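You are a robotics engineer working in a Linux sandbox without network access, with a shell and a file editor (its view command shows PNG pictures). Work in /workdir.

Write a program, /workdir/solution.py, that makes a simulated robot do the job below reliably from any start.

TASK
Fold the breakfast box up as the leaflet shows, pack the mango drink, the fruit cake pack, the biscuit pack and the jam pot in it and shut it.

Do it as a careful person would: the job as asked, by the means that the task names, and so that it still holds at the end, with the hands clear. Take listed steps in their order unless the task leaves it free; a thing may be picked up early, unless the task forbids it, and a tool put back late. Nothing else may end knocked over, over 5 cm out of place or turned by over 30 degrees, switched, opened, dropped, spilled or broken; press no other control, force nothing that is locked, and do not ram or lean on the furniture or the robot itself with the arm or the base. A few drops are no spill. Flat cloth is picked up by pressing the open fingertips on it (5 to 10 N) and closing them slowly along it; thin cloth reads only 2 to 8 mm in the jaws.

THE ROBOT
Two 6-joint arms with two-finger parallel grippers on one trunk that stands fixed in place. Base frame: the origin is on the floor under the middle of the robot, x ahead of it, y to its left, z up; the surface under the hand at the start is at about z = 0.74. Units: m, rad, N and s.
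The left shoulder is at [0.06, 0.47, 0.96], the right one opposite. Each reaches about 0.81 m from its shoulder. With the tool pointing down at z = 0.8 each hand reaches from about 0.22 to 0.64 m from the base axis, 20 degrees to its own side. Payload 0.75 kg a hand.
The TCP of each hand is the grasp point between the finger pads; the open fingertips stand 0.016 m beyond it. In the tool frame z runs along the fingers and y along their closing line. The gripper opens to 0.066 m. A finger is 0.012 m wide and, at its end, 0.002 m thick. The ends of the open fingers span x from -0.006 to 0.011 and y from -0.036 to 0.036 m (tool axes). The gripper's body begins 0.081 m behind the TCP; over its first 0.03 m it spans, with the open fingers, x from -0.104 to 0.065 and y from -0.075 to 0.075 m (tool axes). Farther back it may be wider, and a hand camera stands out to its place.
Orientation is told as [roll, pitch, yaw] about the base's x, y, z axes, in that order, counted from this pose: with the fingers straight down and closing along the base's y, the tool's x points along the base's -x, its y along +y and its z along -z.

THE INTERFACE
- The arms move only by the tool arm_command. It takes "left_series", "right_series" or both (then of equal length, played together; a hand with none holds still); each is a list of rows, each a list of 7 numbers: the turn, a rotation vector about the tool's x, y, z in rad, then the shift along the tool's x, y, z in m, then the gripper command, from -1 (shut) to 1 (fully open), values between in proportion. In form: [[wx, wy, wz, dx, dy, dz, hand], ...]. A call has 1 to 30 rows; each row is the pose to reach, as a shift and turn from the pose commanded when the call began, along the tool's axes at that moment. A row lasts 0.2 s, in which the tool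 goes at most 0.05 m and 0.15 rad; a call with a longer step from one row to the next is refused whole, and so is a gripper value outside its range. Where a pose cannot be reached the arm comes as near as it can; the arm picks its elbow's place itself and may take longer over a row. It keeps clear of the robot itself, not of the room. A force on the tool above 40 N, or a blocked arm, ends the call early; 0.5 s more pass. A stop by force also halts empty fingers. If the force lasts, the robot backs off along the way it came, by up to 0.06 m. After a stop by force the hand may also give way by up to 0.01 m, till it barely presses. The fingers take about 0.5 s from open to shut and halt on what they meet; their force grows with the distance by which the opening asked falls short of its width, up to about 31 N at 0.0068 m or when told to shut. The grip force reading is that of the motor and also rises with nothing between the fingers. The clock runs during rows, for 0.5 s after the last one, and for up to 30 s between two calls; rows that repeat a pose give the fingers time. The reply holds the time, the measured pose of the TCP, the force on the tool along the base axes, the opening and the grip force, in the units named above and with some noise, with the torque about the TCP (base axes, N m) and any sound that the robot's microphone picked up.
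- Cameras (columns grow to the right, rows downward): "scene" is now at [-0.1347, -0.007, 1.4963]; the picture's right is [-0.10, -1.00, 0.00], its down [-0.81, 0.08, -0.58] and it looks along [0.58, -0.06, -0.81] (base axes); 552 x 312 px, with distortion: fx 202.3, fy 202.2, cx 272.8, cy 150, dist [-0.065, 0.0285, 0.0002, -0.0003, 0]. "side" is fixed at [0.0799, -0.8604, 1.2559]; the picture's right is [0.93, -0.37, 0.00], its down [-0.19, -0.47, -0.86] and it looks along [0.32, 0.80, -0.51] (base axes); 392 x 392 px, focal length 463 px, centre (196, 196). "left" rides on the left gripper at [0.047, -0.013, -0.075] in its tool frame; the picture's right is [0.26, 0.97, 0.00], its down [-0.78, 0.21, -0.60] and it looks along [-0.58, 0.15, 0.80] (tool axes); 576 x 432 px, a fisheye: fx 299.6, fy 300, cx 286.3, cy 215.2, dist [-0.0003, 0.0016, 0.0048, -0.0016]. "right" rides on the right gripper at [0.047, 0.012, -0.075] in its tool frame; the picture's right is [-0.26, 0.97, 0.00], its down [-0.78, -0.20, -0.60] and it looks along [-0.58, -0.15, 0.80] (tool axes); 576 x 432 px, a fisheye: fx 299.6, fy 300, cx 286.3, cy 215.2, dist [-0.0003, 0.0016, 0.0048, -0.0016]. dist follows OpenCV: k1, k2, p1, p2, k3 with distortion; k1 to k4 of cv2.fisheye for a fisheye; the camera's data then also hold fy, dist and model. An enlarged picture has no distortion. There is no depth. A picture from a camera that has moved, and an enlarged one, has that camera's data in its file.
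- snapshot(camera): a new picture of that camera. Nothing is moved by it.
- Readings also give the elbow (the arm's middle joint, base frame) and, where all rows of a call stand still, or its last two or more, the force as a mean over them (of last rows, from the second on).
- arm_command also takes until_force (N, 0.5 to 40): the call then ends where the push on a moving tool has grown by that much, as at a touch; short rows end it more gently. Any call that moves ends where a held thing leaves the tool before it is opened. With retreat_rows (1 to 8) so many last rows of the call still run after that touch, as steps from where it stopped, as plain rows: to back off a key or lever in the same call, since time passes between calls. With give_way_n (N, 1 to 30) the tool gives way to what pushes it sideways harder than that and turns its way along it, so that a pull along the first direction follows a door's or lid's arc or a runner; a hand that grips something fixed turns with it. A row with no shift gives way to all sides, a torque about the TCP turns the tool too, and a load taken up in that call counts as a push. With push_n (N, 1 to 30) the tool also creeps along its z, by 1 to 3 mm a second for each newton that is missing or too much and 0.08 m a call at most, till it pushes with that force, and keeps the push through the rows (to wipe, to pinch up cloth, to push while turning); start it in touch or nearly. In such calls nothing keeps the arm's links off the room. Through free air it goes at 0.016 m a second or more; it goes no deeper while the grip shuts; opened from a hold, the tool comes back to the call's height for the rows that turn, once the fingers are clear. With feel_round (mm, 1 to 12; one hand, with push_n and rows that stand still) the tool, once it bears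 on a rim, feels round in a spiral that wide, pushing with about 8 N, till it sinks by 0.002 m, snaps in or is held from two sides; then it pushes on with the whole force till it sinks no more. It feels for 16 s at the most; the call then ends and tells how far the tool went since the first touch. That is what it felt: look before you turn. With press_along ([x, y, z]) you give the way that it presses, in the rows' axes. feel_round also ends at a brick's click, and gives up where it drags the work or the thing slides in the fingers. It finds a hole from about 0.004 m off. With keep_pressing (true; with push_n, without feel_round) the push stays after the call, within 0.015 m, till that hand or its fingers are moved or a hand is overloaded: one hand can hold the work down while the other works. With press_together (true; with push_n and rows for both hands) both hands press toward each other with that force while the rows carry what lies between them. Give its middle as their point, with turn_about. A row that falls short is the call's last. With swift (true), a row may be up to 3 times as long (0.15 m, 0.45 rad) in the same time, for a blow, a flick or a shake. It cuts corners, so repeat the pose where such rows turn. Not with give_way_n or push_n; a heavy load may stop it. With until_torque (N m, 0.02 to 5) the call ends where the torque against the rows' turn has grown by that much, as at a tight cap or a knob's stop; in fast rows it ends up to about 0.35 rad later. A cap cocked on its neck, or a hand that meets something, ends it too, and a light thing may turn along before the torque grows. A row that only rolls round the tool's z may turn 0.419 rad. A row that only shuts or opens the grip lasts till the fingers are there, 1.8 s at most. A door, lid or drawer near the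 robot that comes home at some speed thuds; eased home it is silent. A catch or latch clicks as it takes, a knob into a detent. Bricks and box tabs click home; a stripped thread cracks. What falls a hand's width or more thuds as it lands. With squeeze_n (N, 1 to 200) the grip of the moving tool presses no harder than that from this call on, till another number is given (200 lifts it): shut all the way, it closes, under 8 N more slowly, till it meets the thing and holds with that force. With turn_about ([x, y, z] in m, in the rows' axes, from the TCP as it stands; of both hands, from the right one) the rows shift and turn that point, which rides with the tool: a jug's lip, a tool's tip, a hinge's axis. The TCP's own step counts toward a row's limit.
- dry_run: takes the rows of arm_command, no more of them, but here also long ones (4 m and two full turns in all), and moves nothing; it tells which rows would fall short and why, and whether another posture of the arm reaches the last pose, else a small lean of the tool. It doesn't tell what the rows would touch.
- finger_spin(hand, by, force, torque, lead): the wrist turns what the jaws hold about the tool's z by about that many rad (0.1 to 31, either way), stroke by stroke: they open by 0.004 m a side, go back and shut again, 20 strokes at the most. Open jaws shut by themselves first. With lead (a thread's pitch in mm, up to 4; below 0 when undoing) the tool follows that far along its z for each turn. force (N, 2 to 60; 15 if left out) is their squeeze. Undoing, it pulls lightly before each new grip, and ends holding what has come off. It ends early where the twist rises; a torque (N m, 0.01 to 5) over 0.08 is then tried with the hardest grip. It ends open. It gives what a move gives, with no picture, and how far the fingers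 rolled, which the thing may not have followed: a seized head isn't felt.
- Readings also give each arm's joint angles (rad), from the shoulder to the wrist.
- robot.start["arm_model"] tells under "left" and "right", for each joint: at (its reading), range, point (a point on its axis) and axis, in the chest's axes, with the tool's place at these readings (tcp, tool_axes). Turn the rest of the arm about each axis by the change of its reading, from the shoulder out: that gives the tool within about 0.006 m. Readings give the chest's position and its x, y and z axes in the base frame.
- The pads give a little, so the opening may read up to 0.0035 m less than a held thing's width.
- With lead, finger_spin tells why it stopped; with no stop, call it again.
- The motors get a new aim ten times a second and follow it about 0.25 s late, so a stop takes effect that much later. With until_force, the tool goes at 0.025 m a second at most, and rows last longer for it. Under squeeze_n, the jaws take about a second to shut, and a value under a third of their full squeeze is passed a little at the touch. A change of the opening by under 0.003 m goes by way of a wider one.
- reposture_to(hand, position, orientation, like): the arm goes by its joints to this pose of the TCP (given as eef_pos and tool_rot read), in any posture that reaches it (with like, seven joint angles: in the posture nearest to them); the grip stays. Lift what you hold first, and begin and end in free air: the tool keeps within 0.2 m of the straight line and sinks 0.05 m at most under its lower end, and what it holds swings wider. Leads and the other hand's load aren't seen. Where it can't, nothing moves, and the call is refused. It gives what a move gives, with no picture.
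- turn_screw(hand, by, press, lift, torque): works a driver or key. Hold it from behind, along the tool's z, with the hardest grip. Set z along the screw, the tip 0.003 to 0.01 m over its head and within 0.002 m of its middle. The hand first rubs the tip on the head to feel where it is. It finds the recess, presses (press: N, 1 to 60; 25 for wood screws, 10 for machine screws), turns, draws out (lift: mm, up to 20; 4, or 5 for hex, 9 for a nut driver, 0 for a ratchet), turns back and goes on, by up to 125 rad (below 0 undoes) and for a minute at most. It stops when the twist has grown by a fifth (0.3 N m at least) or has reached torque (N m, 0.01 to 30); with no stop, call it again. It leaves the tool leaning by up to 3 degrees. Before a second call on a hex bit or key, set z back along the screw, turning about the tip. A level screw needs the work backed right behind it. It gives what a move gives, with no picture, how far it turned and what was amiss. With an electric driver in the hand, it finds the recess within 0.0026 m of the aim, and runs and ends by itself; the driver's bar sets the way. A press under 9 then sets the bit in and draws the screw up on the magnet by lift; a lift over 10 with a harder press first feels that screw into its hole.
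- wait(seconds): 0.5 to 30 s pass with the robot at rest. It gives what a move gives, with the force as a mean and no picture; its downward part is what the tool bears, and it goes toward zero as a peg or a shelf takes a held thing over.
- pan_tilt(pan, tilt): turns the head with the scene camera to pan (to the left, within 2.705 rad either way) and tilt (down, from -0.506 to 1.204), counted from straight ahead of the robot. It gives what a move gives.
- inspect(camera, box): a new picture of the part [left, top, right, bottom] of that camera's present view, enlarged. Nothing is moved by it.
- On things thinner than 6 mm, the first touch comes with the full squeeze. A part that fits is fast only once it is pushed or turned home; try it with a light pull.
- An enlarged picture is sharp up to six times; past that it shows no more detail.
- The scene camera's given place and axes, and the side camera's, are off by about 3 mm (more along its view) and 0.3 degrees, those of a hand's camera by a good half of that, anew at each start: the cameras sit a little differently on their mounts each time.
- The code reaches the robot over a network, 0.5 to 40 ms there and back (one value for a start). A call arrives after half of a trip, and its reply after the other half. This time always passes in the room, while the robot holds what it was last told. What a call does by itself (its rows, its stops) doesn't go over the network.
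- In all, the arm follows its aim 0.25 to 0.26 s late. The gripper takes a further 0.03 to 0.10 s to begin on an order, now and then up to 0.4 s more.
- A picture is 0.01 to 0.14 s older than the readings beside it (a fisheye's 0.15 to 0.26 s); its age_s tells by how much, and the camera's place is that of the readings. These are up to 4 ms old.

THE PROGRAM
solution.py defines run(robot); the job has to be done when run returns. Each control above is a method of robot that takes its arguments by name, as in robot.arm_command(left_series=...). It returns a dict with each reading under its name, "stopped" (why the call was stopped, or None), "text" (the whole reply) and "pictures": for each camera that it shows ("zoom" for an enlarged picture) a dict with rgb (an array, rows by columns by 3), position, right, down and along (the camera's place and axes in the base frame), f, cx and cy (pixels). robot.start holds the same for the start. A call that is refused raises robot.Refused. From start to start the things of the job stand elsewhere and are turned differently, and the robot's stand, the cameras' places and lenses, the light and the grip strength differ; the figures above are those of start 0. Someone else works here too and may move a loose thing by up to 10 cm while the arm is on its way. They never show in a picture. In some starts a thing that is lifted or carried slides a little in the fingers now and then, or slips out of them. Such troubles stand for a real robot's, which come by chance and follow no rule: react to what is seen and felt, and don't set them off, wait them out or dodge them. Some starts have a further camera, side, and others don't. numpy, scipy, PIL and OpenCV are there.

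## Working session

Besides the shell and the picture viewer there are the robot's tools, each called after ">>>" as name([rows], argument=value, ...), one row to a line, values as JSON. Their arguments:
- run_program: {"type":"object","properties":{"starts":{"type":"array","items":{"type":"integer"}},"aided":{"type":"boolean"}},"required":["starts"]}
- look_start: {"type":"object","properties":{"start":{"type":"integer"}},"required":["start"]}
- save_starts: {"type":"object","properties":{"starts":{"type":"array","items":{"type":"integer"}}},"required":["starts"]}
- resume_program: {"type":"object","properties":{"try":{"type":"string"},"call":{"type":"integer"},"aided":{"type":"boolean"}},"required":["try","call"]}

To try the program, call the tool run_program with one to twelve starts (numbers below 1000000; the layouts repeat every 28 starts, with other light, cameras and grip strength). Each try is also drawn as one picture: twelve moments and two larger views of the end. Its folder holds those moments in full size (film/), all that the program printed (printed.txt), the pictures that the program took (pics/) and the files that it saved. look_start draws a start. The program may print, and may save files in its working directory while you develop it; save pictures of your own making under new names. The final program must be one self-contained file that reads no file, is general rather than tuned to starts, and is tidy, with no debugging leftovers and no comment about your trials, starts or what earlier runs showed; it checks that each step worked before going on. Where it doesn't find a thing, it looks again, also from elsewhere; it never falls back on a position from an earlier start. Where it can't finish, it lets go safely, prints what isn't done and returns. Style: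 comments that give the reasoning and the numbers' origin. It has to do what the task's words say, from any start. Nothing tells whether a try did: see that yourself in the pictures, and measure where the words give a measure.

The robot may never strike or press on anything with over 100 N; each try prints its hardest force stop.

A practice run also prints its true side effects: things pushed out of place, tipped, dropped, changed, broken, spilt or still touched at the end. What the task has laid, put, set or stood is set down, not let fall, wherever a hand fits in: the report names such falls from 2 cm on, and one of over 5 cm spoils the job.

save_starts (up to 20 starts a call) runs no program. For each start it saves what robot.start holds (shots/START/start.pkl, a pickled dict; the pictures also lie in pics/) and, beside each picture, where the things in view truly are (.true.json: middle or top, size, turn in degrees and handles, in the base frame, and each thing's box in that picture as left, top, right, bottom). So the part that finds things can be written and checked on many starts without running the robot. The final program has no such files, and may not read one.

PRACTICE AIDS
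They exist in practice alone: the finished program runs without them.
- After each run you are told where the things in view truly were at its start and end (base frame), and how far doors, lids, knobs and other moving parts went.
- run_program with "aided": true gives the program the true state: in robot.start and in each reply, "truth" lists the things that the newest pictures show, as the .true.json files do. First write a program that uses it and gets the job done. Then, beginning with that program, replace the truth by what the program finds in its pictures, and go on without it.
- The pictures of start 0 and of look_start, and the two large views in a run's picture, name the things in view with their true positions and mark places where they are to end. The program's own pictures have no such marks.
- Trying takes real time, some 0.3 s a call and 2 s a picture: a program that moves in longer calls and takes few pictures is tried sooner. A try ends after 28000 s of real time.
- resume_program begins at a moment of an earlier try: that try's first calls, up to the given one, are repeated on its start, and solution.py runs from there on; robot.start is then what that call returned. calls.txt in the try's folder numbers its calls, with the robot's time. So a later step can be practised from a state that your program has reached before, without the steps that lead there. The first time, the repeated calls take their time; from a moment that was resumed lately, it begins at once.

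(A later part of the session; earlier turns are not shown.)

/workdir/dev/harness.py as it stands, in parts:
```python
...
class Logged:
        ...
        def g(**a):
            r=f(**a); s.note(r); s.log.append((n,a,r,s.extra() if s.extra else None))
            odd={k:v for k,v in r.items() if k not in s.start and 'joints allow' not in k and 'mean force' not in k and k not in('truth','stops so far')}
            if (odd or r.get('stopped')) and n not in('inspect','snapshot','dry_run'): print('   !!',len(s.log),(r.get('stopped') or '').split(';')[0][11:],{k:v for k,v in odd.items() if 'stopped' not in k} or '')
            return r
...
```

```bash
cd /workdir && ls runs/068_start119 && ls runs/068_start119/pics | wc -l && cat runs/068_start119/printed.txt && cat src/g_lid.py
```

```text
calls.txt
film
film.png
pics
printed.txt
solution.py
262
Trying again: a wing sits on a side wall.
Trying again: a wing sits on a side wall.
Trying again: a wing sits on a side wall.
Trying again: a wing sits on a side wall.
Trying again: a wing sits on a side wall.
Giving up: a wing sits on a side wall. Not done: shutting the lid.


# --------------------------------------------------------------------------------- leaflet, steps 6 to 8: the lid

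class LidFolder(Folder):
    """Folds and shuts the lid. Until the box is set out for packing, the fore hand holds it by its front wall."""

    def carry(self, x, y, turned, tilt=0):
        self.box.pose[:] = self.place(x, y, turned)
        self.move({self.fore: [self.on_wall(tilt=tilt)]}, step=0.015, swing=0.06, hold=1, carrying=True)
        self.expect_card(self.fore, 'front wall')

    def raise_lid(self):
        """Tilts the box till the lid's end can be gripped, and leads the lid upright while the box comes down."""
        arm, foot = self.rear, np.array([0, -93, 0])

        def leading(tilt, back, gap=0, out=0):
            # The fingers cover the flap's crease; of the other two the back one gives, as it has the longer lever.
            point = self.box.folded('lid', (0, 299 + out + back / 10, CARD / 2), back=back)
            return self.at(foot + spin(X, tilt) @ (point - foot), hand(0, 0, 90 - tilt - back), gap)

        self.grip_wall()
        # A lid that slopes has been upright: its weight brings it back to about 26 degrees.
        if self.box.angles['back'] > 18:
            return
        self.travel({arm: [self.free(arm, 0.37, 0.42, 0.97, 180, 0, 40)]})
        self.move({self.fore: [self.on_wall(tilt=12)]}, swing=0.06)
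        # At 28 degrees the gripper's body clears the table; the lid droops by 3.
        self.carry(0.4, -0.02, -12, tilt=28)
        self.move({arm: [leading(27, -2, OPEN, 85)]})
        self.move({arm: [leading(27, -2, gap) for gap in (OPEN, OPEN, 45, 25, 10, 0)]}, step=0.02, hold=2)
        self.expect_card(arm, 'lid')
        states = (22, 8), (16, 20), (8, 36), (0, 52), (0, 66), (0, 80), (0, 94)
        self.move({self.fore: [self.on_wall(tilt=tilt) for tilt, _ in states],
                   arm: [leading(*state) for state in states]}, step=0.02, swing=0.06, hold=5)
        self.say(arm, 'upright')
        self.expect_card(arm, 'lid')
        self.move({arm: [leading(0, back) for back in (78, 63, 48)]
                   + [leading(0, 48, 45), leading(0, 40, 45), leading(0, 33, 45, 80)]})
        self.box.angles['back'] = 26

    def present(self, ahead):
        """Holds the box where the rear hand can work on the lid."""
        if self.tries:
            self.grip_wall()
        self.carry(ahead, -0.01, -10)
        self.locate(creases=['back'])

    def clamping(self, name, spot, heading, tilt, gap=0, out=0, **angles):
        """The fingertips on either side of a spot of a panel; heading and tilt are the hand's with that upright."""
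        origin, *ends = self.box.folded(name, np.r_[np.zeros((1, 3)), np.eye(3)] + (*spot, CARD / 2), **angles)
        R = (ends - origin).T @ spin(X, -90) @ hand(heading, tilt)
        return self.at(origin - out * R[:, 2], R, gap)

    def catch(self, name, spot, heading, tilt, back):
        """Comes down round the end of the sloping lid, leads it up to the angle back and grips it."""
        arm, R = self.rear, hand(heading, 0, 14)

        def under(angle, beyond=0, up=0):
            point = self.box.folded(name, (spot[0], spot[1] + beyond, 0), back=angle) - up * R[:, 2]
            return self.at(point, R, OPEN, hand(heading).T @ Y * OPEN / 2)

        # The outer finger goes in at 10 degrees, lower than the lid ever sags.
        self.travel({arm: [under(9.5, 42, 110), under(9.5, 42)]}, height=self.headroom())
        closing = [self.clamping(name, spot, heading, tilt, gap, -gap / 9, back=back) for gap in (OPEN, 45, 25, 10, 0)]
        self.move({arm: [under(11.5)] + [under(angle, -7) for angle in (20, 32, 44, back - 8)] + closing},
                  step=0.02, hold=2)
        self.expect_card(arm, name)

    def fold_wing(self, side):
        """Grips a wing and turns it to 158 degrees, so that it rests at 88 and will drop inside its side wall."""
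        s, name, arm = SIDES[side], side + ' wing', self.rear
        grip = name, (124 * s, 281), 90 + 90 * s, 26 * s
        # Where the box lies and how steep the lid stands for the wrist to make this whole turn.
        ahead, back = {'near': (0.432, 68), 'far': (0.39, 58)}[side]

        def bent(angle, gap=0, out=0):
            return self.clamping(*grip, gap, out, **{'back': back, name: angle})

        self.present(ahead)
        self.catch(*grip, back)
        self.move({arm: [bent(angle) for angle in range(8, 159, 15)]}, swing=0.135, hold=25)
        self.expect_card(arm, name)
        self.move({arm: [bent(angle) for angle in (136, 114, 92)] + [bent(92, 30)] * 3 + [bent(92, 30, 50)] * 2},
                  swing=0.135)
        self.box.angles.update({name: 88, 'back': 26})
        self.confirm(self.locate(creases=['back']), f'the {name} still stands out', **{name: 0})

    def fold_flap(self):
        """Bends the flap to 110 degrees, so that it rests at 60; lowering the lid meanwhile keeps the hand upright."""
        arm, grip = self.rear, ('flap', (0, 328), 0, 0)

        def bent(back, angle, gap=0, out=0):
            return self.clamping(*grip, gap, out, back=back, flap=angle)

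        self.present(0.39)
        self.catch(*grip, 70)
        self.move({arm: [bent(*state) for state in ((60, 25), (47, 50), (34, 72), (22, 92), (14, 110))]},
                  step=0.02, hold=8)
        self.say(arm, 'over')
        self.move({arm: [bent(26, 64)] + [bent(26, 64, 30)] * 3 + [bent(26, 64, 30, 60)] * 2}, step=0.02)
        self.box.angles.update(back=24, flap=60)
        self.confirm(self.locate(creases=['back']), 'the flap still stands out', flap=0)

    def set_out(self):
        """Puts the box where both hands reach into it, and presses the tabs home again after all the handling."""
        if self.tries:
            self.grip_wall()
        self.carry(*PLACES['packing'])
        self.press_home()

    def before(self, y, z, force=0):
        """The shut fore hand, leaning back, with its fingertip pushing toward the back wall."""
        return self.at((0, y, z), hand(0, 0, -40), 0, (0, -2, 0), Y * force)

    def on_lid(self, angle, force=2, support=0):
        """The open rear hand astride the lid's crease: one fingertip on the lid, the other behind the back wall."""
        point, normal = self.box.underside('lid', (0, 142.7 + 57), back=90, lid=angle)
        lean = min(60, np.degrees(np.arccos((93.5 - point[1]) / (OPEN + 2))))
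        return self.at(point, hand(0, 0, lean), OPEN, (0, OPEN / 2 + 2, 0), normal * force - Y * support)

    def prop_lid(self):
        """Raises a lid that has been pressed down too far for a finger to get under it, by its overhanging flap."""
        def under_flap(back, away=0, force=0):
            point, normal = self.box.underside('flap', (0, 315.6 + 9), back=back, lid=0)
            return self.at(point - away * normal + away * UP / 2, hand(0, 0, 44), 0, (0, 2, 0), force * normal)

        rising = [under_flap(back, force=2) for back in range(5, 76, 10)]
        self.move({self.rear: [under_flap(0, 30), under_flap(0)] + rising}, step=0.015, hold=10)
        self.say(self.rear, 'propped')
        self.move({self.rear: [under_flap(back) for back in (60, 45, 30)] + [under_flap(20, 50)]})
        self.box.angles['back'] = 20
        self.locate(creases=['back', 'lid'])
        if self.box.angles['back'] + self.box.angles['lid'] < 12:
            raise Failed('the lid does not stay up')

    def swing_lid(self):
        """Pushes the back wall upright and the lid over till the wings are in, with the fore hand as a stop."""
        fore, rear, box = self.fore, self.rear, self.box

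        def behind(angle, radius, lean, gap):
            point, _ = box.underside('lid', (0, 91.5 + radius), back=angle, lid=bent)
            return self.at(point, hand(0, 0, lean), gap, (0, gap / 2 + 2, 0))

        # The finger pushes far out on the lid, since near the crease it would tip the box, and slides down only
        # when the lid's end has passed the gripper's body. If the lid's own crease is already soft it has to push
        # low, for the back wall to come up before the wings meet the ears.
        if box.angles['lid'] < 20:
            bent, sweep = 0, ((5, 265, 36, 0), (6, 212, 36, 0), (15, 203, 36, 0), (28, 198, 38, 0), (42, 192, 44, OPEN),
                              (56, 182, 52, OPEN), (70, 160, 60, OPEN), (82, 125, 60, OPEN))
        else:
            bent, sweep = 40, ((-15, 220, 60, 0), (0, 100, 60, 0), (20, 92, 60, 0), (40, 92, 60, 0), (55, 92, 60, OPEN),
                               (70, 92, 60, OPEN), (82, 100, 58, OPEN))
        self.travel({fore: [self.before(-115, 28)], rear: [behind(*sweep[0])]})
        self.move({fore: [self.before(-94, 28)]}, step=0.01)
        if box.angles['back'] + box.angles['lid'] < 16:
            self.prop_lid()
        self.move({rear: [behind(*state) for state in sweep] + [self.on_lid(bent)]}, step=0.02)
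        self.say(rear, 'upright')
        self.move({rear: [self.on_lid(max(angle, bent)) for angle in (12, 25, 38)]}, step=0.006)
        self.say(rear, 'astride')
        # The wings go in here. One that lands on its wall holds the hand back, before there is force to crush it.
        for angles in ((45, 52), (60, 66)):
            self.move({rear: [self.on_lid(angle) for angle in angles]}, step=0.004, hold=1)
            self.say(rear, (angles, round(1000 * float(np.linalg.norm(rear.aim[0] - rear.tip)))))
            if np.linalg.norm(rear.aim[0] - rear.tip) > 0.013:
                raise Failed('a wing sits on a side wall')

    def tuck_flap(self):
        """The fore hand bends the flap in behind the front wall while the rear hand lowers the lid."""
        fore, rear, box = self.fore, self.rear, self.box

        def on_flap(lid, flap, force=0, away=0):
            point, normal = box.underside('flap', (0, 315.6 + 27), back=90, lid=lid, flap=flap)
            return self.before(*(point - away * normal)[1:], force)

        def slope(lid, flap):
            box.angles.update(back=90, lid=lid, flap=flap)
            self.confirm(self.locate(creases=['lid']), 'the lid has not come up', back=10, lid=0)
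            self.note('slope', round(float(box.angles['lid']), 1))
            return box.angles['lid']

        # With the lid at 66 degrees the flap's end swings clear over the wall; if it did not, the lid goes higher.
        for lid in (66, 62, 58):
            self.move({fore: [self.before(-150, 60)], rear: [self.on_lid(lid)]}, step=0.02, hold=1)
            seen = slope(lid, 58)
            self.move({fore: [on_flap(seen, 30, away=15)]}, step=0.02)
            states = (45, 0), (62, 0), (84, 3), (108, 6)
            self.move({fore: [on_flap(seen, *state) for state in states],
                       rear: [self.on_lid(lid, 1, 0.6 * force) for _, force in states]}, step=0.009, hold=1)
            self.say(fore, 'flap in')
            self.move({fore: [on_flap(79, 103, 6)], rear: [self.on_lid(81, 5, 3)]}, step=0.006, hold=1)
            self.say(fore, 'entered')
            # A 40 mm flap that stands on the wall stops the 173 mm lid at 76.5 degrees.
            if slope(79, 100) > 77.5:
                return
        raise Failed('the flap sits on the front wall')

    def shut_lid(self):
        fore, rear = self.fore, self.rear
        self.park()
        self.locate(creases=['back', 'lid'])
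        self.swing_lid()
        self.tuck_flap()
        # The fore hand comes out from under the lid's edge and presses it down flush with the walls.
        self.move({fore: [self.before(-100, 70), self.before(-100, 115)], rear: [self.on_lid(81, 5)]})
        self.say(fore, 'left')
        pressing = [self.at((0, -62, z), hand(0, 0, -20), push=-f * UP) for z, f in ((110, 0), (80, 0), (56, 2))]
        self.move({fore: pressing, rear: [self.on_lid(81, 5)] * 2 + [self.on_lid(88)]}, step=0.012, hold=3)
        self.say(fore, 'down')
        self.move({arm: [self.raised(arm, 130)] for arm in self.arms})
        self.box.angles.update(back=90, lid=90, flap=90)
        # It has to stay shut by itself. From the head a lid that has sprung up is seen edge on, so the hands look too.
        self.park()
        self.call('wait', seconds=3)
        self.move({arm: [self.at((0, 260 * w, 90), hand(90 * w, 0, 25 * w), OPEN)]
                   for arm, w in ((fore, -1), (rear, 1))}, hold=2)
        views = self.locate(*self.arms)
        for otherwise in ({'lid': 0, 'back': 15}, {'lid': 35, 'back': 20}, {'lid': 50, 'back': 50}, {'lid': 75},
                          {'flap': 10}, {'near wing': 30}, {'far wing': 30}):
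            self.confirm(views, 'the lid is not shut', **otherwise)
```

```bash
cd /workdir && cat dev/rd.py && cat src/e_job.py && cat src/i_job.py
```

```text
"""helpers to read a run: j=state(run,tag); log=calls(run)"""
import sys,pickle,numpy as np,importlib.util
np.set_printoptions(precision=1,suppress=True,linewidth=200)
def mod(run):
    sp=importlib.util.spec_from_file_location('sol',f'/workdir/runs/{run}/solution.py' if run else '/workdir/solution.py'); m=importlib.util.module_from_spec(sp); sys.modules['sol']=m; sp.loader.exec_module(m); np.set_printoptions(precision=1); return m
def state(S,run,tag):
    d,T,n=pickle.load(open(f'/workdir/runs/{run}/{tag}.pkl','rb')); j=S.Job.__new__(S.Job); j.__dict__.update(d); return j
def calls(run): return pickle.load(open(f'/workdir/runs/{run}/log.pkl','rb'))[1]
def trace(S,run,tag,a,b,arm='fore',spot=(0,0,0)):
    j=state(S,run,tag); L=calls(run); A=getattr(j,arm)
    for k in range(a,b+1):
        n,args,r,_=L[k-1]
        if 'left_eef_pos' not in r: continue
        A.read(r); print('  ',k,j.where(A,spot),'F',np.round(np.array(r[A.name+'_contact_force'])@j.box.axes()),round(A.opening*1000,1))
    return j
def view(S,j,L,k):
    """the picture of call k as a View"""
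    n,args,r,_=L[k-1]; (cam,pic),=r['pictures'].items(); arm=getattr(j,cam,None) if cam in('left','right') else None
    if arm: arm.read(next(e[2] for e in L[k-1::-1] if 'left_eef_pos' in e[2]))
    return S.View(pic,j.mounts[cam if arm else 'scene'],arm)
def draw(S,j,v,h=400):
    import cv2
    im=np.ascontiguousarray(np.asarray(v.picture['rgb'])[...,::-1])
    for rim in j.box.rims()[1::2]: cv2.polylines(im,[np.round(np.clip(v.project(rim),-3000,3000)*16).astype(np.int32)],True,(0,0,255),1,cv2.LINE_AA,4)
    for p in v.edges(j.box,8)[1]: cv2.circle(im,tuple(np.round(p).astype(int)),2,(0,200,0),-1)
    return cv2.resize(im,(int(im.shape[1]*h/im.shape[0]),h))
def save(ims):
    import cv2; cv2.imwrite('/workdir/pics/g.png',np.hstack(ims))


# ------------------------------------------------------------------------------------------------- the work place

# How far things may be off, in m and rad: the cameras on their mounts (from the robot's data), the joints from
# their readings (2 to 6 degrees in all, mostly in the wrist), and a hand from one posture to the next.
SCENE_SPREAD = [0.003, 0.003, 0.005, 0.005, 0.005, 0.005]
MOUNT_SPREAD = [0.0017, 0.0017, 0.0025, 0.003, 0.003, 0.003]
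JOINT_SPREAD = [0.012, 0.008, 0.012, 0.025, 0.03, 0.05]
PLAY_SPREAD = [0.0006, 0.0006, 0.0006, 0.002, 0.002, 0.002]


def loose(values, spreads):
    return [(values, k, spread) for k, spread in enumerate(spreads)]


class Bench(Body):
    """The robot with the box before it: finds the box, and moves in its frame."""

    def __init__(self, robot):
        super().__init__(robot)
        self.box = Box()
        self.items = breakfast()
        self.mounts = {name: np.zeros(6) for name in ('scene', 'left', 'right')}
        self.scene = None
        self.calibrated = False
        # How often the present step has failed.
        self.tries = 0
        self.fore, self.rear = self.arms

    def other(self, arm):
        return self.fore if arm is self.rear else self.rear

    def way(self, arm):
        """Toward this arm's shoulder along the box's y."""
        return 1 if arm is self.rear else -1

    def free(self, arm, x, y, z, heading=180, lean_x=0, lean_y=0):
        """A waypoint of the open hand in the base frame, given for the left arm and mirrored for the right one."""
        s = arm.side
        return np.array([x, y * s, z]), hand(heading * s, lean_x, lean_y * s), OPEN / 1000

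    def at(self, mm, R, gap=0.0, spot=(0, 0, 0), push=(0, 0, 0)):
        """A waypoint given in the box's frame for a spot of the hand (tool axes, from between the fingertips)."""
        B = self.box.axes()
        return self.box.point(mm - R @ spot), B @ R * [1, self.box.mirror, 1], gap / 1000, B @ push

    def where(self, arm, spot=(0, 0, 0)):
        """Where that spot of the hand has got to, in the box's frame."""
        return self.box.local(arm.tip + arm.R @ np.multiply(spot, [1, self.box.mirror, 1]) / 1000)

    def above(self, arm, waypoint, z):
        """The waypoint raised to z mm over the table, or as near to that as the arm gets."""
        tip, R, gap = waypoint[:3]
        rises = np.arange(TABLE + z / 1000 - tip[2], 0, -0.005)
        return tip + next((rise for rise in rises if arm.margin(tip + rise * UP, R) > 0), 0) * UP, R, gap

    def raised(self, arm, z):
        return self.above(arm, (*arm.aim, arm.gap), z)

    def travel(self, goals, height=90):
        """Up, across and down to each hand's first waypoint, then on through its others."""
        paths = {}
        for arm, path in goals.items():
            start, (end, R, gap) = self.raised(arm, height), self.above(arm, path[0], height)
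            # The hand turns as its joints would, so that the wrist stays within its range.
            q0, q1 = arm.joints_for(*start[:2]), arm.joints_for(end, R)
            across = [(start[0] + (end - start[0]) * u, arm.fk(q0 + (q1 - q0) * u + arm.offset)[1], gap)
                      for u in (0.25, 0.5, 0.75, 1)]
            paths[arm] = [start] + across + path
        self.move(paths)

    def headroom(self):
        """A height in mm at which the fingertips pass over the box and the food."""
        return max(90, (np.concatenate(self.box.rims())[:, 2].max() - TABLE) * 1000 + 30)

    def parked(self, arm):
        """In front of its own shoulder, out of the head's view of the box."""
        return [self.free(arm, 0.36, 0.45, 0.93)]

    def park(self):
        self.travel({arm: self.parked(arm) for arm in self.arms}, height=self.headroom())
        if self.astray:
            self.reset()

    def hand_view(self, arm):
        return View(self.robot.snapshot(camera=arm.name)['pictures'][arm.name], self.mounts[arm.name], arm)

    def head_view(self, points):
        """The head's enlarged picture of these points."""
        uv = self.scene.project(points)
        limit = np.array(self.scene.shape[::-1]) - 1.0
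        frame = np.r_[np.clip(uv.min(0) - 8, 0, limit - 20), np.clip(uv.max(0) + 8, 20, limit)]
        return View(self.robot.inspect(camera='scene', box=frame.tolist())['pictures']['zoom'], self.mounts['scene'])

    def box_view(self):
        return self.head_view(np.concatenate(self.box.rims()))

    def look_around(self):
        self.scene = View(self.robot.snapshot(camera='scene')['pictures']['scene'], self.mounts['scene'])
        return self.scene

    def box_unknowns(self):
        return loose(self.box.pose, (0.03, 0.03, 0.15))

    def find_box(self):
        """Searches the whole table, and again with the head turned if the box does not show."""
        box, known = self.box, self.box.pose.copy()
        # Half folded, the box looks much the same from both ends, but no mishap turns it that far.
        span = 60 if self.calibrated else 180
        yaws = known[2] + np.radians(np.arange(-span, span, 6))
        # Once the lid has been raised it may have been pressed down, or have sprung open half folded.
        states = [(box.angles['back'], box.angles['lid'])]
        if box.angles['back']:
            states += [(4, 0), (14, 0), (24, 0), (20, 35), (45, 45)]

        def likeness(state):
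            # The silhouette is drawn as the head would see it in the middle of the work place.
            box.pose[:2] = 0.4, 0
            box.angles['back'], box.angles['lid'] = state
            return search_box(box, self.scene, yaws)

        for pan in (0.0, 0.35, -0.35):
            self.call('pan_tilt', pan=pan, tilt=0.95)
            self.call('wait', seconds=0.5)
            self.look_around()
            score, area = likeness(max(states, key=likeness))
            if score > 0.5 * area:
                fit(box, [self.scene], self.box_unknowns(), (6, 4, 3))
                return
        box.pose[:], (box.angles['back'], box.angles['lid']) = known, states[0]
        raise Failed('the box is not to be seen')

    def calibrate(self):
        """Finds the errors of the joints and the cameras from how each camera sees the flat blank."""
        self.calibrated = False
        self.park()
        self.find_box()
        views = [self.box_view()]
        # Postures that differ in every joint, some 12 cm over the blank.
        for pose in ((0.47, 0.25, 0.87, 110, 15, 0), (0.42, 0.17, 0.85, 90, 0, 20), (0.34, 0.19, 0.86, 100, -8, -12),
                     (0.33, 0.14, 0.85, 175, -12, 5), (0.43, 0.15, 0.87, 235, 5, 12)):
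            self.move({arm: [self.free(arm, *pose)] for arm in self.arms}, hold=2)
            views += [self.hand_view(arm) for arm in self.arms]
        views.append(self.box_view())
        unknowns = self.box_unknowns() + loose(self.mounts['scene'], SCENE_SPREAD)
        for arm in self.arms:
            unknowns += loose(arm.offset, JOINT_SPREAD) + loose(self.mounts[arm.name], MOUNT_SPREAD)
        for view in views[1:-1]:
            unknowns += loose(view.play, PLAY_SPREAD)
        # Six degrees are over 30 pixels of a hand's camera. A sound fit has twice the points and half the error
        # that are asked for here; any other is thrown away.
        count, error = fit(self.box, views, unknowns, (45, 45, 30, 20, 12, 8, 6, 5, 5))
        self.note('calibrated', (count, round(error, 2)))
        self.calibrated = count > 900 and error < 0.4
        for values in (*self.mounts.values(), self.left.offset, self.right.offset):
            values *= self.calibrated
        for arm in self.arms:
            arm.read(self.reply)
            p, R = arm.fk(arm.aim_q + arm.offset)
            arm.aim = p + R @ TIP, R
        if not self.calibrated:
            raise Failed('the cameras do not agree on where the blank lies')
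        self.box.mirror = -1 if np.cos(self.box.pose[2]) > 0 else 1
        self.fore, self.rear = self.arms[::self.box.mirror]

    def locate(self, *arms, creases=()):
        """Refines the box's pose and these creases from the head's picture and those of these hands; returns them."""
        views = [self.box_view()] + [self.hand_view(arm) for arm in arms]
        unknowns = self.box_unknowns()
        fit(self.box, views[:1], unknowns, (20, 12, 8))
        unknowns += [(self.box.angles, name, 15.0) for name in creases]
        if arms:
            # Where the cameras disagree the hand's is believed, since it shares the fingers' error.
            unknowns += loose(views[0].play, [0.002] * 2 + [0.001] * 3 + [0.01])
        count, _ = fit(self.box, views, unknowns, (20, 12, 8, 5, 5))
        self.note('located', (count, round(float(views[0].bare(self.box)), 3), {c: round(float(self.box.angles[c])) for c in creases}))
        # Blur alone puts about a hundredth of table inside the silhouette.
        if count < 30 or views[0].bare(self.box) > 0.08:
            raise Failed('the box is not where it was')
        return views

    def confirm(self, views, complaint, **otherwise):
        """Fails if there is card where the box would have it only with the other angles, and takes these over."""
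        card, area = sum(view.doubt(self.box, otherwise) for view in views)
        self.note('doubt', (otherwise, round(card), round(area)))
        # A fifth is enough, as an arm may hide the rest.
        if card > 0.2 * area + 30:
            self.box.angles.update(otherwise)
            raise Failed(complaint)


# -------------------------------------------------------------------------------------------------------- the job

class Job(Packer):
    """Takes the steps in their order and repeats one that fails."""

    # How many of the steps are done.
    done = 0

    def in_the_way(self, item):
        """Whether the item lies where the hands fold, or within 25 mm of the way of the sliding blank."""
        box, outline = self.box, item.outline()[:, :2]
        x, y = (outline * [1, box.mirror]).T
        rim = box.local(np.concatenate(box.rims()[::2]))[::3]
        swept = np.concatenate([box.point(rim, pose) for pose in np.linspace(box.pose, self.place(*PLACES['near']), 6)])
        return (((x < 0.56) & (-0.375 < y) & (y < 0.295)).any()
                or np.linalg.norm(swept[:, None, :2] - outline, axis=2).min() < 0.025)

    def set_aside(self, item):
        if self.tries:
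            self.survey(self.items)
        if self.in_the_way(item):
            self.convey(item, self.lay_bys(item))

    def let_go(self):
        """Stops pushing, opens the fingers a little, draws them out along themselves and parks the hands."""
        paths = {}
        for arm in self.arms:
            tip, R, gap = arm.tip, arm.aim[1], min(arm.opening + 0.02, OPEN / 1000)
            paths[arm] = [(tip, R, arm.gap), (tip, R, gap), (tip, R, gap), (tip - 0.04 * R[:, 2], R, gap)]
        self.move(paths, step=0.015, squeeze_n=200)
        self.park()

    def attempt(self, step, *args, limit=6):
        """Tries a step till it works; where a hand keeps running into something, more tries would only do harm."""
        self.force_stops = 0
        for self.tries in range(limit):
            try:
                if self.tries:
                    self.let_go()
                    self.find_box()
                step(*args)
                return
            # A fit that breaks down on a bad picture raises ValueError.
            except (Failed, ValueError) as failure:
                if self.tries == limit - 1 or self.force_stops >= 3:
                    raise
                print(f'Trying again: {failure}.')

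    def steps(self):
        """The job in the leaflet's order: what each step achieves, its method and its arguments."""
        steps = [('finding the blank', self.calibrate), ('finding the food', self.take_stock)]
        steps += [('making room', self.set_aside, item) for item in self.items]
        steps += [('folding the sides', self.fold_side, side) for side in ('near', 'far')]
        steps += [('folding the ears', self.fold_ears, side) for side in ('far', 'near')]
        steps += [('folding the front', self.fold_front), ('rolling the front', self.roll_front),
                  ('locking the front', self.seat_tabs), ('raising the lid', self.raise_lid)]
        steps += [('folding the wings', self.fold_wing, side) for side in SIDES]
        steps += [('folding the flap', self.fold_flap), ('setting the box out', self.set_out),
                  ('finding the food', self.take_stock)]
        steps += [(f'packing the {item.name}', self.stow, item) for item in self.items]
        return steps + [('checking the contents', self.count_in), ('shutting the lid', self.shut_lid)]

    def work(self):
        for _, step, *args in self.steps()[self.done:]:
            self.attempt(step, *args)
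            self.done += 1
            self.mark(f'{step.__name__}{self.done}')

    def give_up(self, failure):
        left = dict.fromkeys(step[0] for step in self.steps()[self.done:])
        print(f'Giving up: {failure}. Not done: {", ".join(left)}.')
        try:
            self.let_go()
        except Failed as stop:
            print(f'The hands are not parked: {stop}.')
```

```bash
cd /workdir && cat src/c_sight.py && cat src/b_box.py && ls runs/068_start119/pics | grep zoom.png | tr '\n' ' ' && sed -n 1,5p runs/068_start119/calls.txt && cat runs/068_start119/pics/$(ls runs/068_start119/pics | grep zoom.json | head -1)
```

```text
# ------------------------------------------------------------------------------------------------- seeing the box

def ramp(x, zero, one):
    return np.clip((x - zero) / (one - zero), 0, 1)


def sample(image, uv):
    uv = np.asarray(uv, np.float32)
    return cv2.remap(image, uv[..., 0], uv[..., 1], cv2.INTER_LINEAR)


def grown(mask, pixels):
    return cv2.dilate(mask, np.ones((pixels, pixels), np.uint8))


def silhouette(outlines, shape):
    mask = np.zeros(shape, np.uint8)
    for uv in outlines:
        cv2.fillPoly(mask, [np.round(np.clip(uv, -3000, 3000) * 16).astype(np.int32)], 1, shift=4)
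    return mask


def table_grid(x0, x1, y0, y1, pitch):
    x, y = np.meshgrid(np.arange(x0, x1, pitch), np.arange(y0, y1, pitch))
    return np.stack([x, y, np.full_like(x, TABLE)], -1)


class View:
    """A picture with its camera, and for each pixel how much it looks like card and like table.

    mount is the camera's lasting error (shift and turn) and play that of this one picture. A hand's camera is kept
    in the tool's frame, so that it follows the calibration of the joints.
    """

    def __init__(self, picture, mount, arm=None):
        self.picture, self.mount, self.arm = picture, mount, arm
        self.play = np.zeros(6)
        self.told = (np.array(picture['position']),
                     np.column_stack([picture['right'], picture['down'], picture['along']]))
        if arm:
            self.q = arm.q.copy()
            p, R = arm.fk(self.q)
            self.told = R.T @ (self.told[0] - p), R.T @ self.told[1]
        rgb = cv2.GaussianBlur(np.asarray(picture['rgb'], np.float32), (0, 0), 0.8)
        self.shape = rgb.shape[:2]
        # The table is the brightest thing in blue on the work place; dividing by it removes exposure and cast.
        seen = sample(rgb, self.project(table_grid(0.25, 0.61, -0.55, 0.55, 0.006))).reshape(-1, 3)
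        seen = seen[seen.min(1) > 0]
        if len(seen) < 50:
            seen = rgb.reshape(-1, 3)
        white = np.median(seen[seen[:, 2] >= 0.85 * np.percentile(seen[:, 2], 95)], 0)
        self.rgb = r, g, b = np.moveaxis((rgb + 2) / (white + 2), -1, 0)
        # Log ratios do not change with shade. Brown card has a warmth of 0.35 to 0.9: above the neutral table, and
        # below the orange and gold of the food. The arms are neutral too, but less than half as bright.
        self.red, self.yellow = np.log(r / g), np.log(g / b)
        warm = self.red + self.yellow
        self.tint = r - b
        self.card = (ramp(warm, 0.2, 0.35) * ramp(warm, 1.1, 0.9) * ramp(self.red, 0.45, 0.35)
                     * ramp(self.yellow, 0.08, 0.16) * ramp(r, 0.2, 0.3))
        self.table = ramp(np.hypot(self.red, self.yellow), 0.22, 0.12) * ramp(g, 0.42, 0.55)

    def pose(self):
        p, R = self.told
        if self.arm:
            p0, R0 = self.arm.fk(self.q + self.arm.offset)
            p, R = p0 + R0 @ p, R0 @ R
        error = self.mount + self.play
        return p + R @ error[:3], R @ rotmat(error[3:])

    def project(self, points):
        """The pixels of these points, by OpenCV's lens models."""
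        p, R = self.pose()
        x, y, z = np.moveaxis((points - p) @ R, -1, 0)
        pic = self.picture
        if pic.get('model') == 'fisheye':
            r = np.hypot(x, y) + 1e-12
            t = np.minimum(np.arctan2(r, z), 1.5)
            scale = t * np.polyval([*pic['dist'][::-1], 1], t * t) / r
            a, b = x * scale, y * scale
        else:
            a, b = x / np.maximum(z, 1e-3), y / np.maximum(z, 1e-3)
            if pic.get('model') == 'radial':
                k1, k2, p1, p2, k3 = pic['dist']
                r2 = a * a + b * b
                scale = np.polyval([k3, k2, k1, 1], r2)
                a, b = (a * scale + 2 * p1 * a * b + p2 * (r2 + 2 * a * a),
                        b * scale + p1 * (r2 + 2 * b * b) + 2 * p2 * a * b)
        return np.stack([pic['cx'] + pic['f'] * a, pic['cy'] + pic.get('fy', pic['f']) * b], -1)

    def shadow(self, points):
        """Where the lines of sight through these points meet the table."""
        eye = self.pose()[0]
        return (eye + (points - eye) * ((TABLE - eye[2]) / (points[..., 2:] - eye[2])))[..., :2]

    def outline(self, box, **angles):
        return silhouette([self.project(rim) for rim in box.rims(**angles)], self.shape)

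    def bare(self, box):
        """The share of the box's silhouette that shows table, not counting what the arms hide."""
        inside = self.outline(box) > 0
        return (self.table[inside].sum() + 1) / ((self.table + self.card)[inside].sum() + 1)

    def doubt(self, box, angles):
        """The pixels that the box would cover only with these other angles: those that show card, and all."""
        only = self.outline(box, **angles) > grown(self.outline(box), 9)
        return np.array([self.card[only].sum(), only.sum()])

    def edges(self, box, reach):
        """Pairs points of the box's silhouette with the nearest change from card to table, up to reach pixels off.

        Only that change counts, so arms, food and shadows merely leave gaps. Returns the points' indices among the
        box's rims, the pixels found and the outward normals.
        """
        outlines = [self.project(rim) for rim in box.rims()]
        mask = silhouette(outlines, self.shape).astype(np.float32)
        along = np.concatenate([np.roll(uv, -1, 0) - np.roll(uv, 1, 0) for uv in outlines])
        twin = np.concatenate([outlines[k ^ 1] for k in range(len(outlines))])
        plain = np.concatenate([np.tile(flags, 2) for _, flags in RIMS.values()])
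        uv = np.concatenate(outlines)
        normal = along[:, ::-1] * [1, -1] / (np.linalg.norm(along, axis=1, keepdims=True) + 1e-9)
        # A point is on the silhouette if the model covers one side of it only and it lies farther out than its twin
        # on the card's other face.
        cover = sample(mask, uv[:, None] + normal[:, None] * np.array([-5, -2.5, 2.5, 5])[:, None]) @ [1, 1, -1, -1]
        normal *= np.sign(cover)[:, None]
        inside = (uv > 6).all(1) & (uv < np.array(self.shape[::-1]) - 7).all(1)
        index = np.flatnonzero(plain & inside & (abs(cover) > 1.7) & (((uv - twin) * normal).sum(1) >= 0))
        if not len(index):
            return index, uv[index], normal[index]
        # Along each normal: five pixels of card, then five of table; the tint across them gives the fraction.
        steps = np.arange(-reach - 5, reach + 6)
        line = uv[index, None] + normal[index, None] * steps[:, None]
        card, table, tint = (sample(image, line) for image in (self.card, self.table, self.tint))
        n = 2 * reach + 1
        score = sum(card[:, k:k + n] for k in range(5)) * sum(table[:, k:k + n] for k in range(6, 11)) / 25
        best = np.argmax(score * (1 - 0.3 * abs(steps[5:-5]) / reach), 1)
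        near = np.take_along_axis(tint, best[:, None] + np.arange(11), 1)
        on, off = near[:, :2].mean(1), near[:, -2:].mean(1)
        share = np.clip((near[:, 2:-2] - off[:, None]) / np.maximum(on - off, 0.02)[:, None], 0, 1)
        found = uv[index] + normal[index] * (best - reach + share.sum(1) - 3.5)[:, None]
        good = score[np.arange(len(best)), best] > 0.5
        return index[good], found[good], normal[index][good]


def fit(box, views, unknowns, reaches):
    """Lays the box's silhouette on the edges in the views, with one Gauss-Newton step for each reach.

    Each of the unknowns, (container, key, spread), is changed in place and held near its value by its spread.
    Returns how many edge points end within 1.5 pixels, and their median distance.
    """
    def misfit(pairs):
        points = np.concatenate(box.rims())
        return np.concatenate([((view.project(points[index]) - found) * normal).sum(1)
                               for view, (index, found, normal) in zip(views, pairs)])

    spread = np.array([s for _, _, s in unknowns])
    moved = np.zeros(len(unknowns))
    for reach in reaches:
        pairs = [view.edges(box, reach) for view in views]
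        r = misfit(pairs)
        if len(r) < 12:
            return 0, np.inf
        J = []
        for holder, key, s in unknowns:
            holder[key] += s * 1e-3
            J.append((misfit(pairs) - r) / 1e-3)
            holder[key] -= s * 1e-3
        J, step = np.array(J).T, np.zeros(len(unknowns))
        for _ in range(5):
            # Cauchy weights silence wrong pairs; neighbouring points err alike, so each counts as a fifth.
            weight = 0.2 / (1 + ((r + J @ step) / (0.15 * reach)) ** 2)
            step = np.linalg.solve(J.T @ (J * weight[:, None]) + np.eye(len(step)), -J.T @ (weight * r) - moved)
        moved += step
        for (holder, key, _), change in zip(unknowns, step * spread):
            holder[key] += change
    left = abs(r + J @ step)
    return int((left < 1.5).sum()), float(np.median(left))


def search_box(box, view, yaws):
    """Slides the box's silhouette over the table for the place with most card and least table in it.

    Sets the box's pose; returns that balance and the silhouette's area, both in cells of 5 mm.
    """
    # The box's middle is sought where both hands can reach it; its silhouette lies within half of that.
    pitch, half = 0.005, 0.55
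    grid = table_grid(0.2 - half, 0.65 + half, -0.35 - half, 0.35 + half, pitch)
    evidence = sample(view.card - view.table, view.project(grid))
    evidence[(grid[..., 0] < 0.15) | (grid[..., 0] > 0.8)] = 0
    size, found = int(2 * half / pitch), []
    for yaw in yaws:
        box.pose[2] = yaw
        shape = silhouette([(view.shadow(rim) - box.pose[:2] + half) / pitch for rim in box.rims()], (size, size))
        _, score, _, (i, j) = cv2.minMaxLoc(cv2.matchTemplate(evidence, shape.astype(np.float32), cv2.TM_CCORR))
        found.append((score, shape.sum(), (*(grid[j, i, :2] + half), yaw)))
    score, area, box.pose[:] = max(found)
    return score, area


# ------------------------------------------------------------------------------------------------------ the blank

# The table's height in m and the card's thickness in mm.
TABLE = 0.74
CARD = 3.0


def whole(half):
    return half + [(-x, y) for x, y in half[::-1]]


def mirrored(outline, sx, sy=1):
    return [(sx * x, sy * y) for x, y in outline]


# The flat blank in the box's frame, as measured in enlarged pictures of it. The front wall is double: its 'top'
# and 'inner' panels roll over the front ears, and the two tabs of the inner one lock into slots in the base.
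# name: the panel that it hangs on, a point of the crease, the way from the crease to the free edge, the outline
PANELS = {
    'base': (None, (0, 0), (0, 1), whole([(96.5, -91.5), (96.5, 91.5)])),
    'front': ('base', (0, -91.5), (0, -1), whole([(96.5, -142.5), (96.5, -91.5)])),
    'top': ('front', (0, -142.5), (0, -1), whole([(92.5, -149.5), (92.5, -142.5)])),
    'inner': ('top', (0, -149.5), (0, -1),
              whole([(35, -197), (37, -199.7), (69, -199.7), (71, -197), (90, -197), (92.5, -149.5)])),
    'back': ('base', (0, 91.5), (0, 1), whole([(96.5, 91.5), (96.5, 142.7)])),
    'lid': ('back', (0, 142.7), (0, 1), whole([(92, 142.7), (92, 315.6)])),
    'flap': ('lid', (0, 315.6), (0, 1), whole([(86, 315.6), (75, 356)])),
}
EAR = [(98.5, 88), (145, 88), (145, 127), (134, 146), (98.5, 146)]
WING = [(92, 148), (99, 150), (108, 155.5), (117, 165), (134, 194), (134, 290), (92, 306)]
SIDES = {'near': 1, 'far': -1}
for _name, _s in SIDES.items():
    PANELS[_name + ' side'] = ('base', (96.5 * _s, 0), (_s, 0),
                               mirrored([(96.5, -88), (146.5, -88), (146.5, 88), (96.5, 88)], _s))
    PANELS[_name + ' back ear'] = (_name + ' side', (0, 88), (0, 1), mirrored(EAR, _s))
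    PANELS[_name + ' front ear'] = (_name + ' side', (0, -88), (0, -1), mirrored(EAR, _s, -1))
    PANELS[_name + ' wing'] = ('lid', (92 * _s, 0), (_s, 0), mirrored(WING, _s))


def dotted(outline, pitch=7.0):
    """The corners of an outline and points between them; also which are no corners."""
    points, plain = [], []
    for a, b in zip(outline, outline[1:] + outline[:1]):
        n = int(np.hypot(b[0] - a[0], b[1] - a[1]) / pitch) + 1
        points += list(np.linspace(a, b, n, endpoint=False))
        plain += [False] + [True] * (n - 1)
    return np.array(points), np.array(plain)


RIMS = {name: dotted(panel[3]) for name, panel in PANELS.items()}


class Box:
    """What is known of the box: its place on the table (x, y, yaw) and the angle of each panel's crease."""

    def __init__(self):
        self.pose = np.zeros(3)
        self.angles = dict.fromkeys(PANELS, 0.0)
        # -1 where the lid lies to the left.
        self.mirror = 1

    def axes(self):
        return turn(UP, self.pose[2]) * [self.mirror, 1, 1]

    def point(self, mm, pose=None):
        """From the box's frame to the base frame."""
        x, y, yaw = self.pose if pose is None else pose
        return np.multiply(mm, [self.mirror, 1, 1]) @ turn(UP, yaw).T / 1000 + [x, y, TABLE]

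    def local(self, point):
        """From the base frame to the box's frame."""
        return (np.asarray(point) - [*self.pose[:2], TABLE]) @ self.axes() * 1000

    def folded(self, name, mm, **angles):
        """Where a point of the flat blank is with the creases as they are, or as given."""
        p = np.asarray(mm, float)
        while name != 'base':
            parent, (x, y), (u, v), _ = PANELS[name]
            crease = np.array([x, y, CARD / 2])
            p = (p - crease) @ spin((v, -u, 0), angles.get(name, self.angles[name])).T + crease
            name = parent
        return p

    def underside(self, name, spot, **angles):
        """A spot on the face of a panel that lay on the table, and the way into the card there."""
        point, above = self.folded(name, [(*spot, 0), (*spot, 1)], **angles)
        return point, above - point

    def rims(self, **angles):
        """The outline of each face of each panel, in the base frame."""
        return [self.point(self.folded(name, np.c_[points, np.full(len(points), z)], **angles))
                for name, (points, _) in RIMS.items() for z in (0, CARD)]
008_zoom.png 026_zoom.png 030_zoom.png 031_zoom.png 032_zoom.png 033_zoom.png 034_zoom.png 072_zoom.png 077_zoom.png 088_zoom.png 093_zoom.png 102_zoom.png 107_zoom.png 112_zoom.png 117_zoom.png 127_zoom.png 132_zoom.png 137_zoom.png 144_zoom.png 150_zoom.png 157_zoom.png 167_zoom.png 172_zoom.png 177_zoom.png 181_zoom.png 188_zoom.png 194_zoom.png 201_zoom.png 206_zoom.png 211_zoom.png 213_zoom.png 231_zoom.png 248_zoom.png 256_zoom.png 269_zoom.png 279_zoom.png 281_zoom.png 291_zoom.png 293_zoom.png 302_zoom.png 306_zoom.png 313_zoom.png 314_zoom.png 315_zoom.png 316_zoom.png 317_zoom.png 318_zoom.png 321_zoom.png 335_zoom.png 336_zoom.png 340_zoom.png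 355_zoom.png 356_zoom.png 361_zoom.png 375_zoom.png 376_zoom.png 379_zoom.png 393_zoom.png 395_zoom.png 398_zoom.png 412_zoom.png 425_zoom.png 438_zoom.png 451_zoom.png 464_zoom.png 1 3.4 s arm_command
2 4.1 s reposture_to
3 4.9 s reposture_to
4 6.0 s pan_tilt
5 7.0 s wait
{"position": [-0.1342, -0.0001, 1.4964], "right": [-0.0011, -1.0, 0.0], "down": [-0.8127, 0.0009, -0.5827], "along": [0.5827, -0.0006, -0.8127], "f": 822.0, "cx": 268.3, "cy": 184.1, "age_s": 0.028}
```

```bash
cd /workdir && python3 - <<'E'
import cv2,numpy as np
ims=[]
for n in (291,293,302,306,313,314,321,340,361,379,395,398):
    im=cv2.imread(f'runs/068_start119/pics/{n}_zoom.png'); s=min(480/im.shape[1],340/im.shape[0]); im=cv2.resize(im,None,fx=s,fy=s)
    c=np.zeros((340,480,3),np.uint8); c[:im.shape[0],:im.shape[1]]=im; cv2.putText(c,str(n),(5,20),0,0.7,(0,0,255),2); ims.append(c)
cv2.imwrite('pics/g.png',np.vstack([np.hstack(ims[i:i+4]) for i in (0,4,8)]))
E
```

```text
(no output)
```

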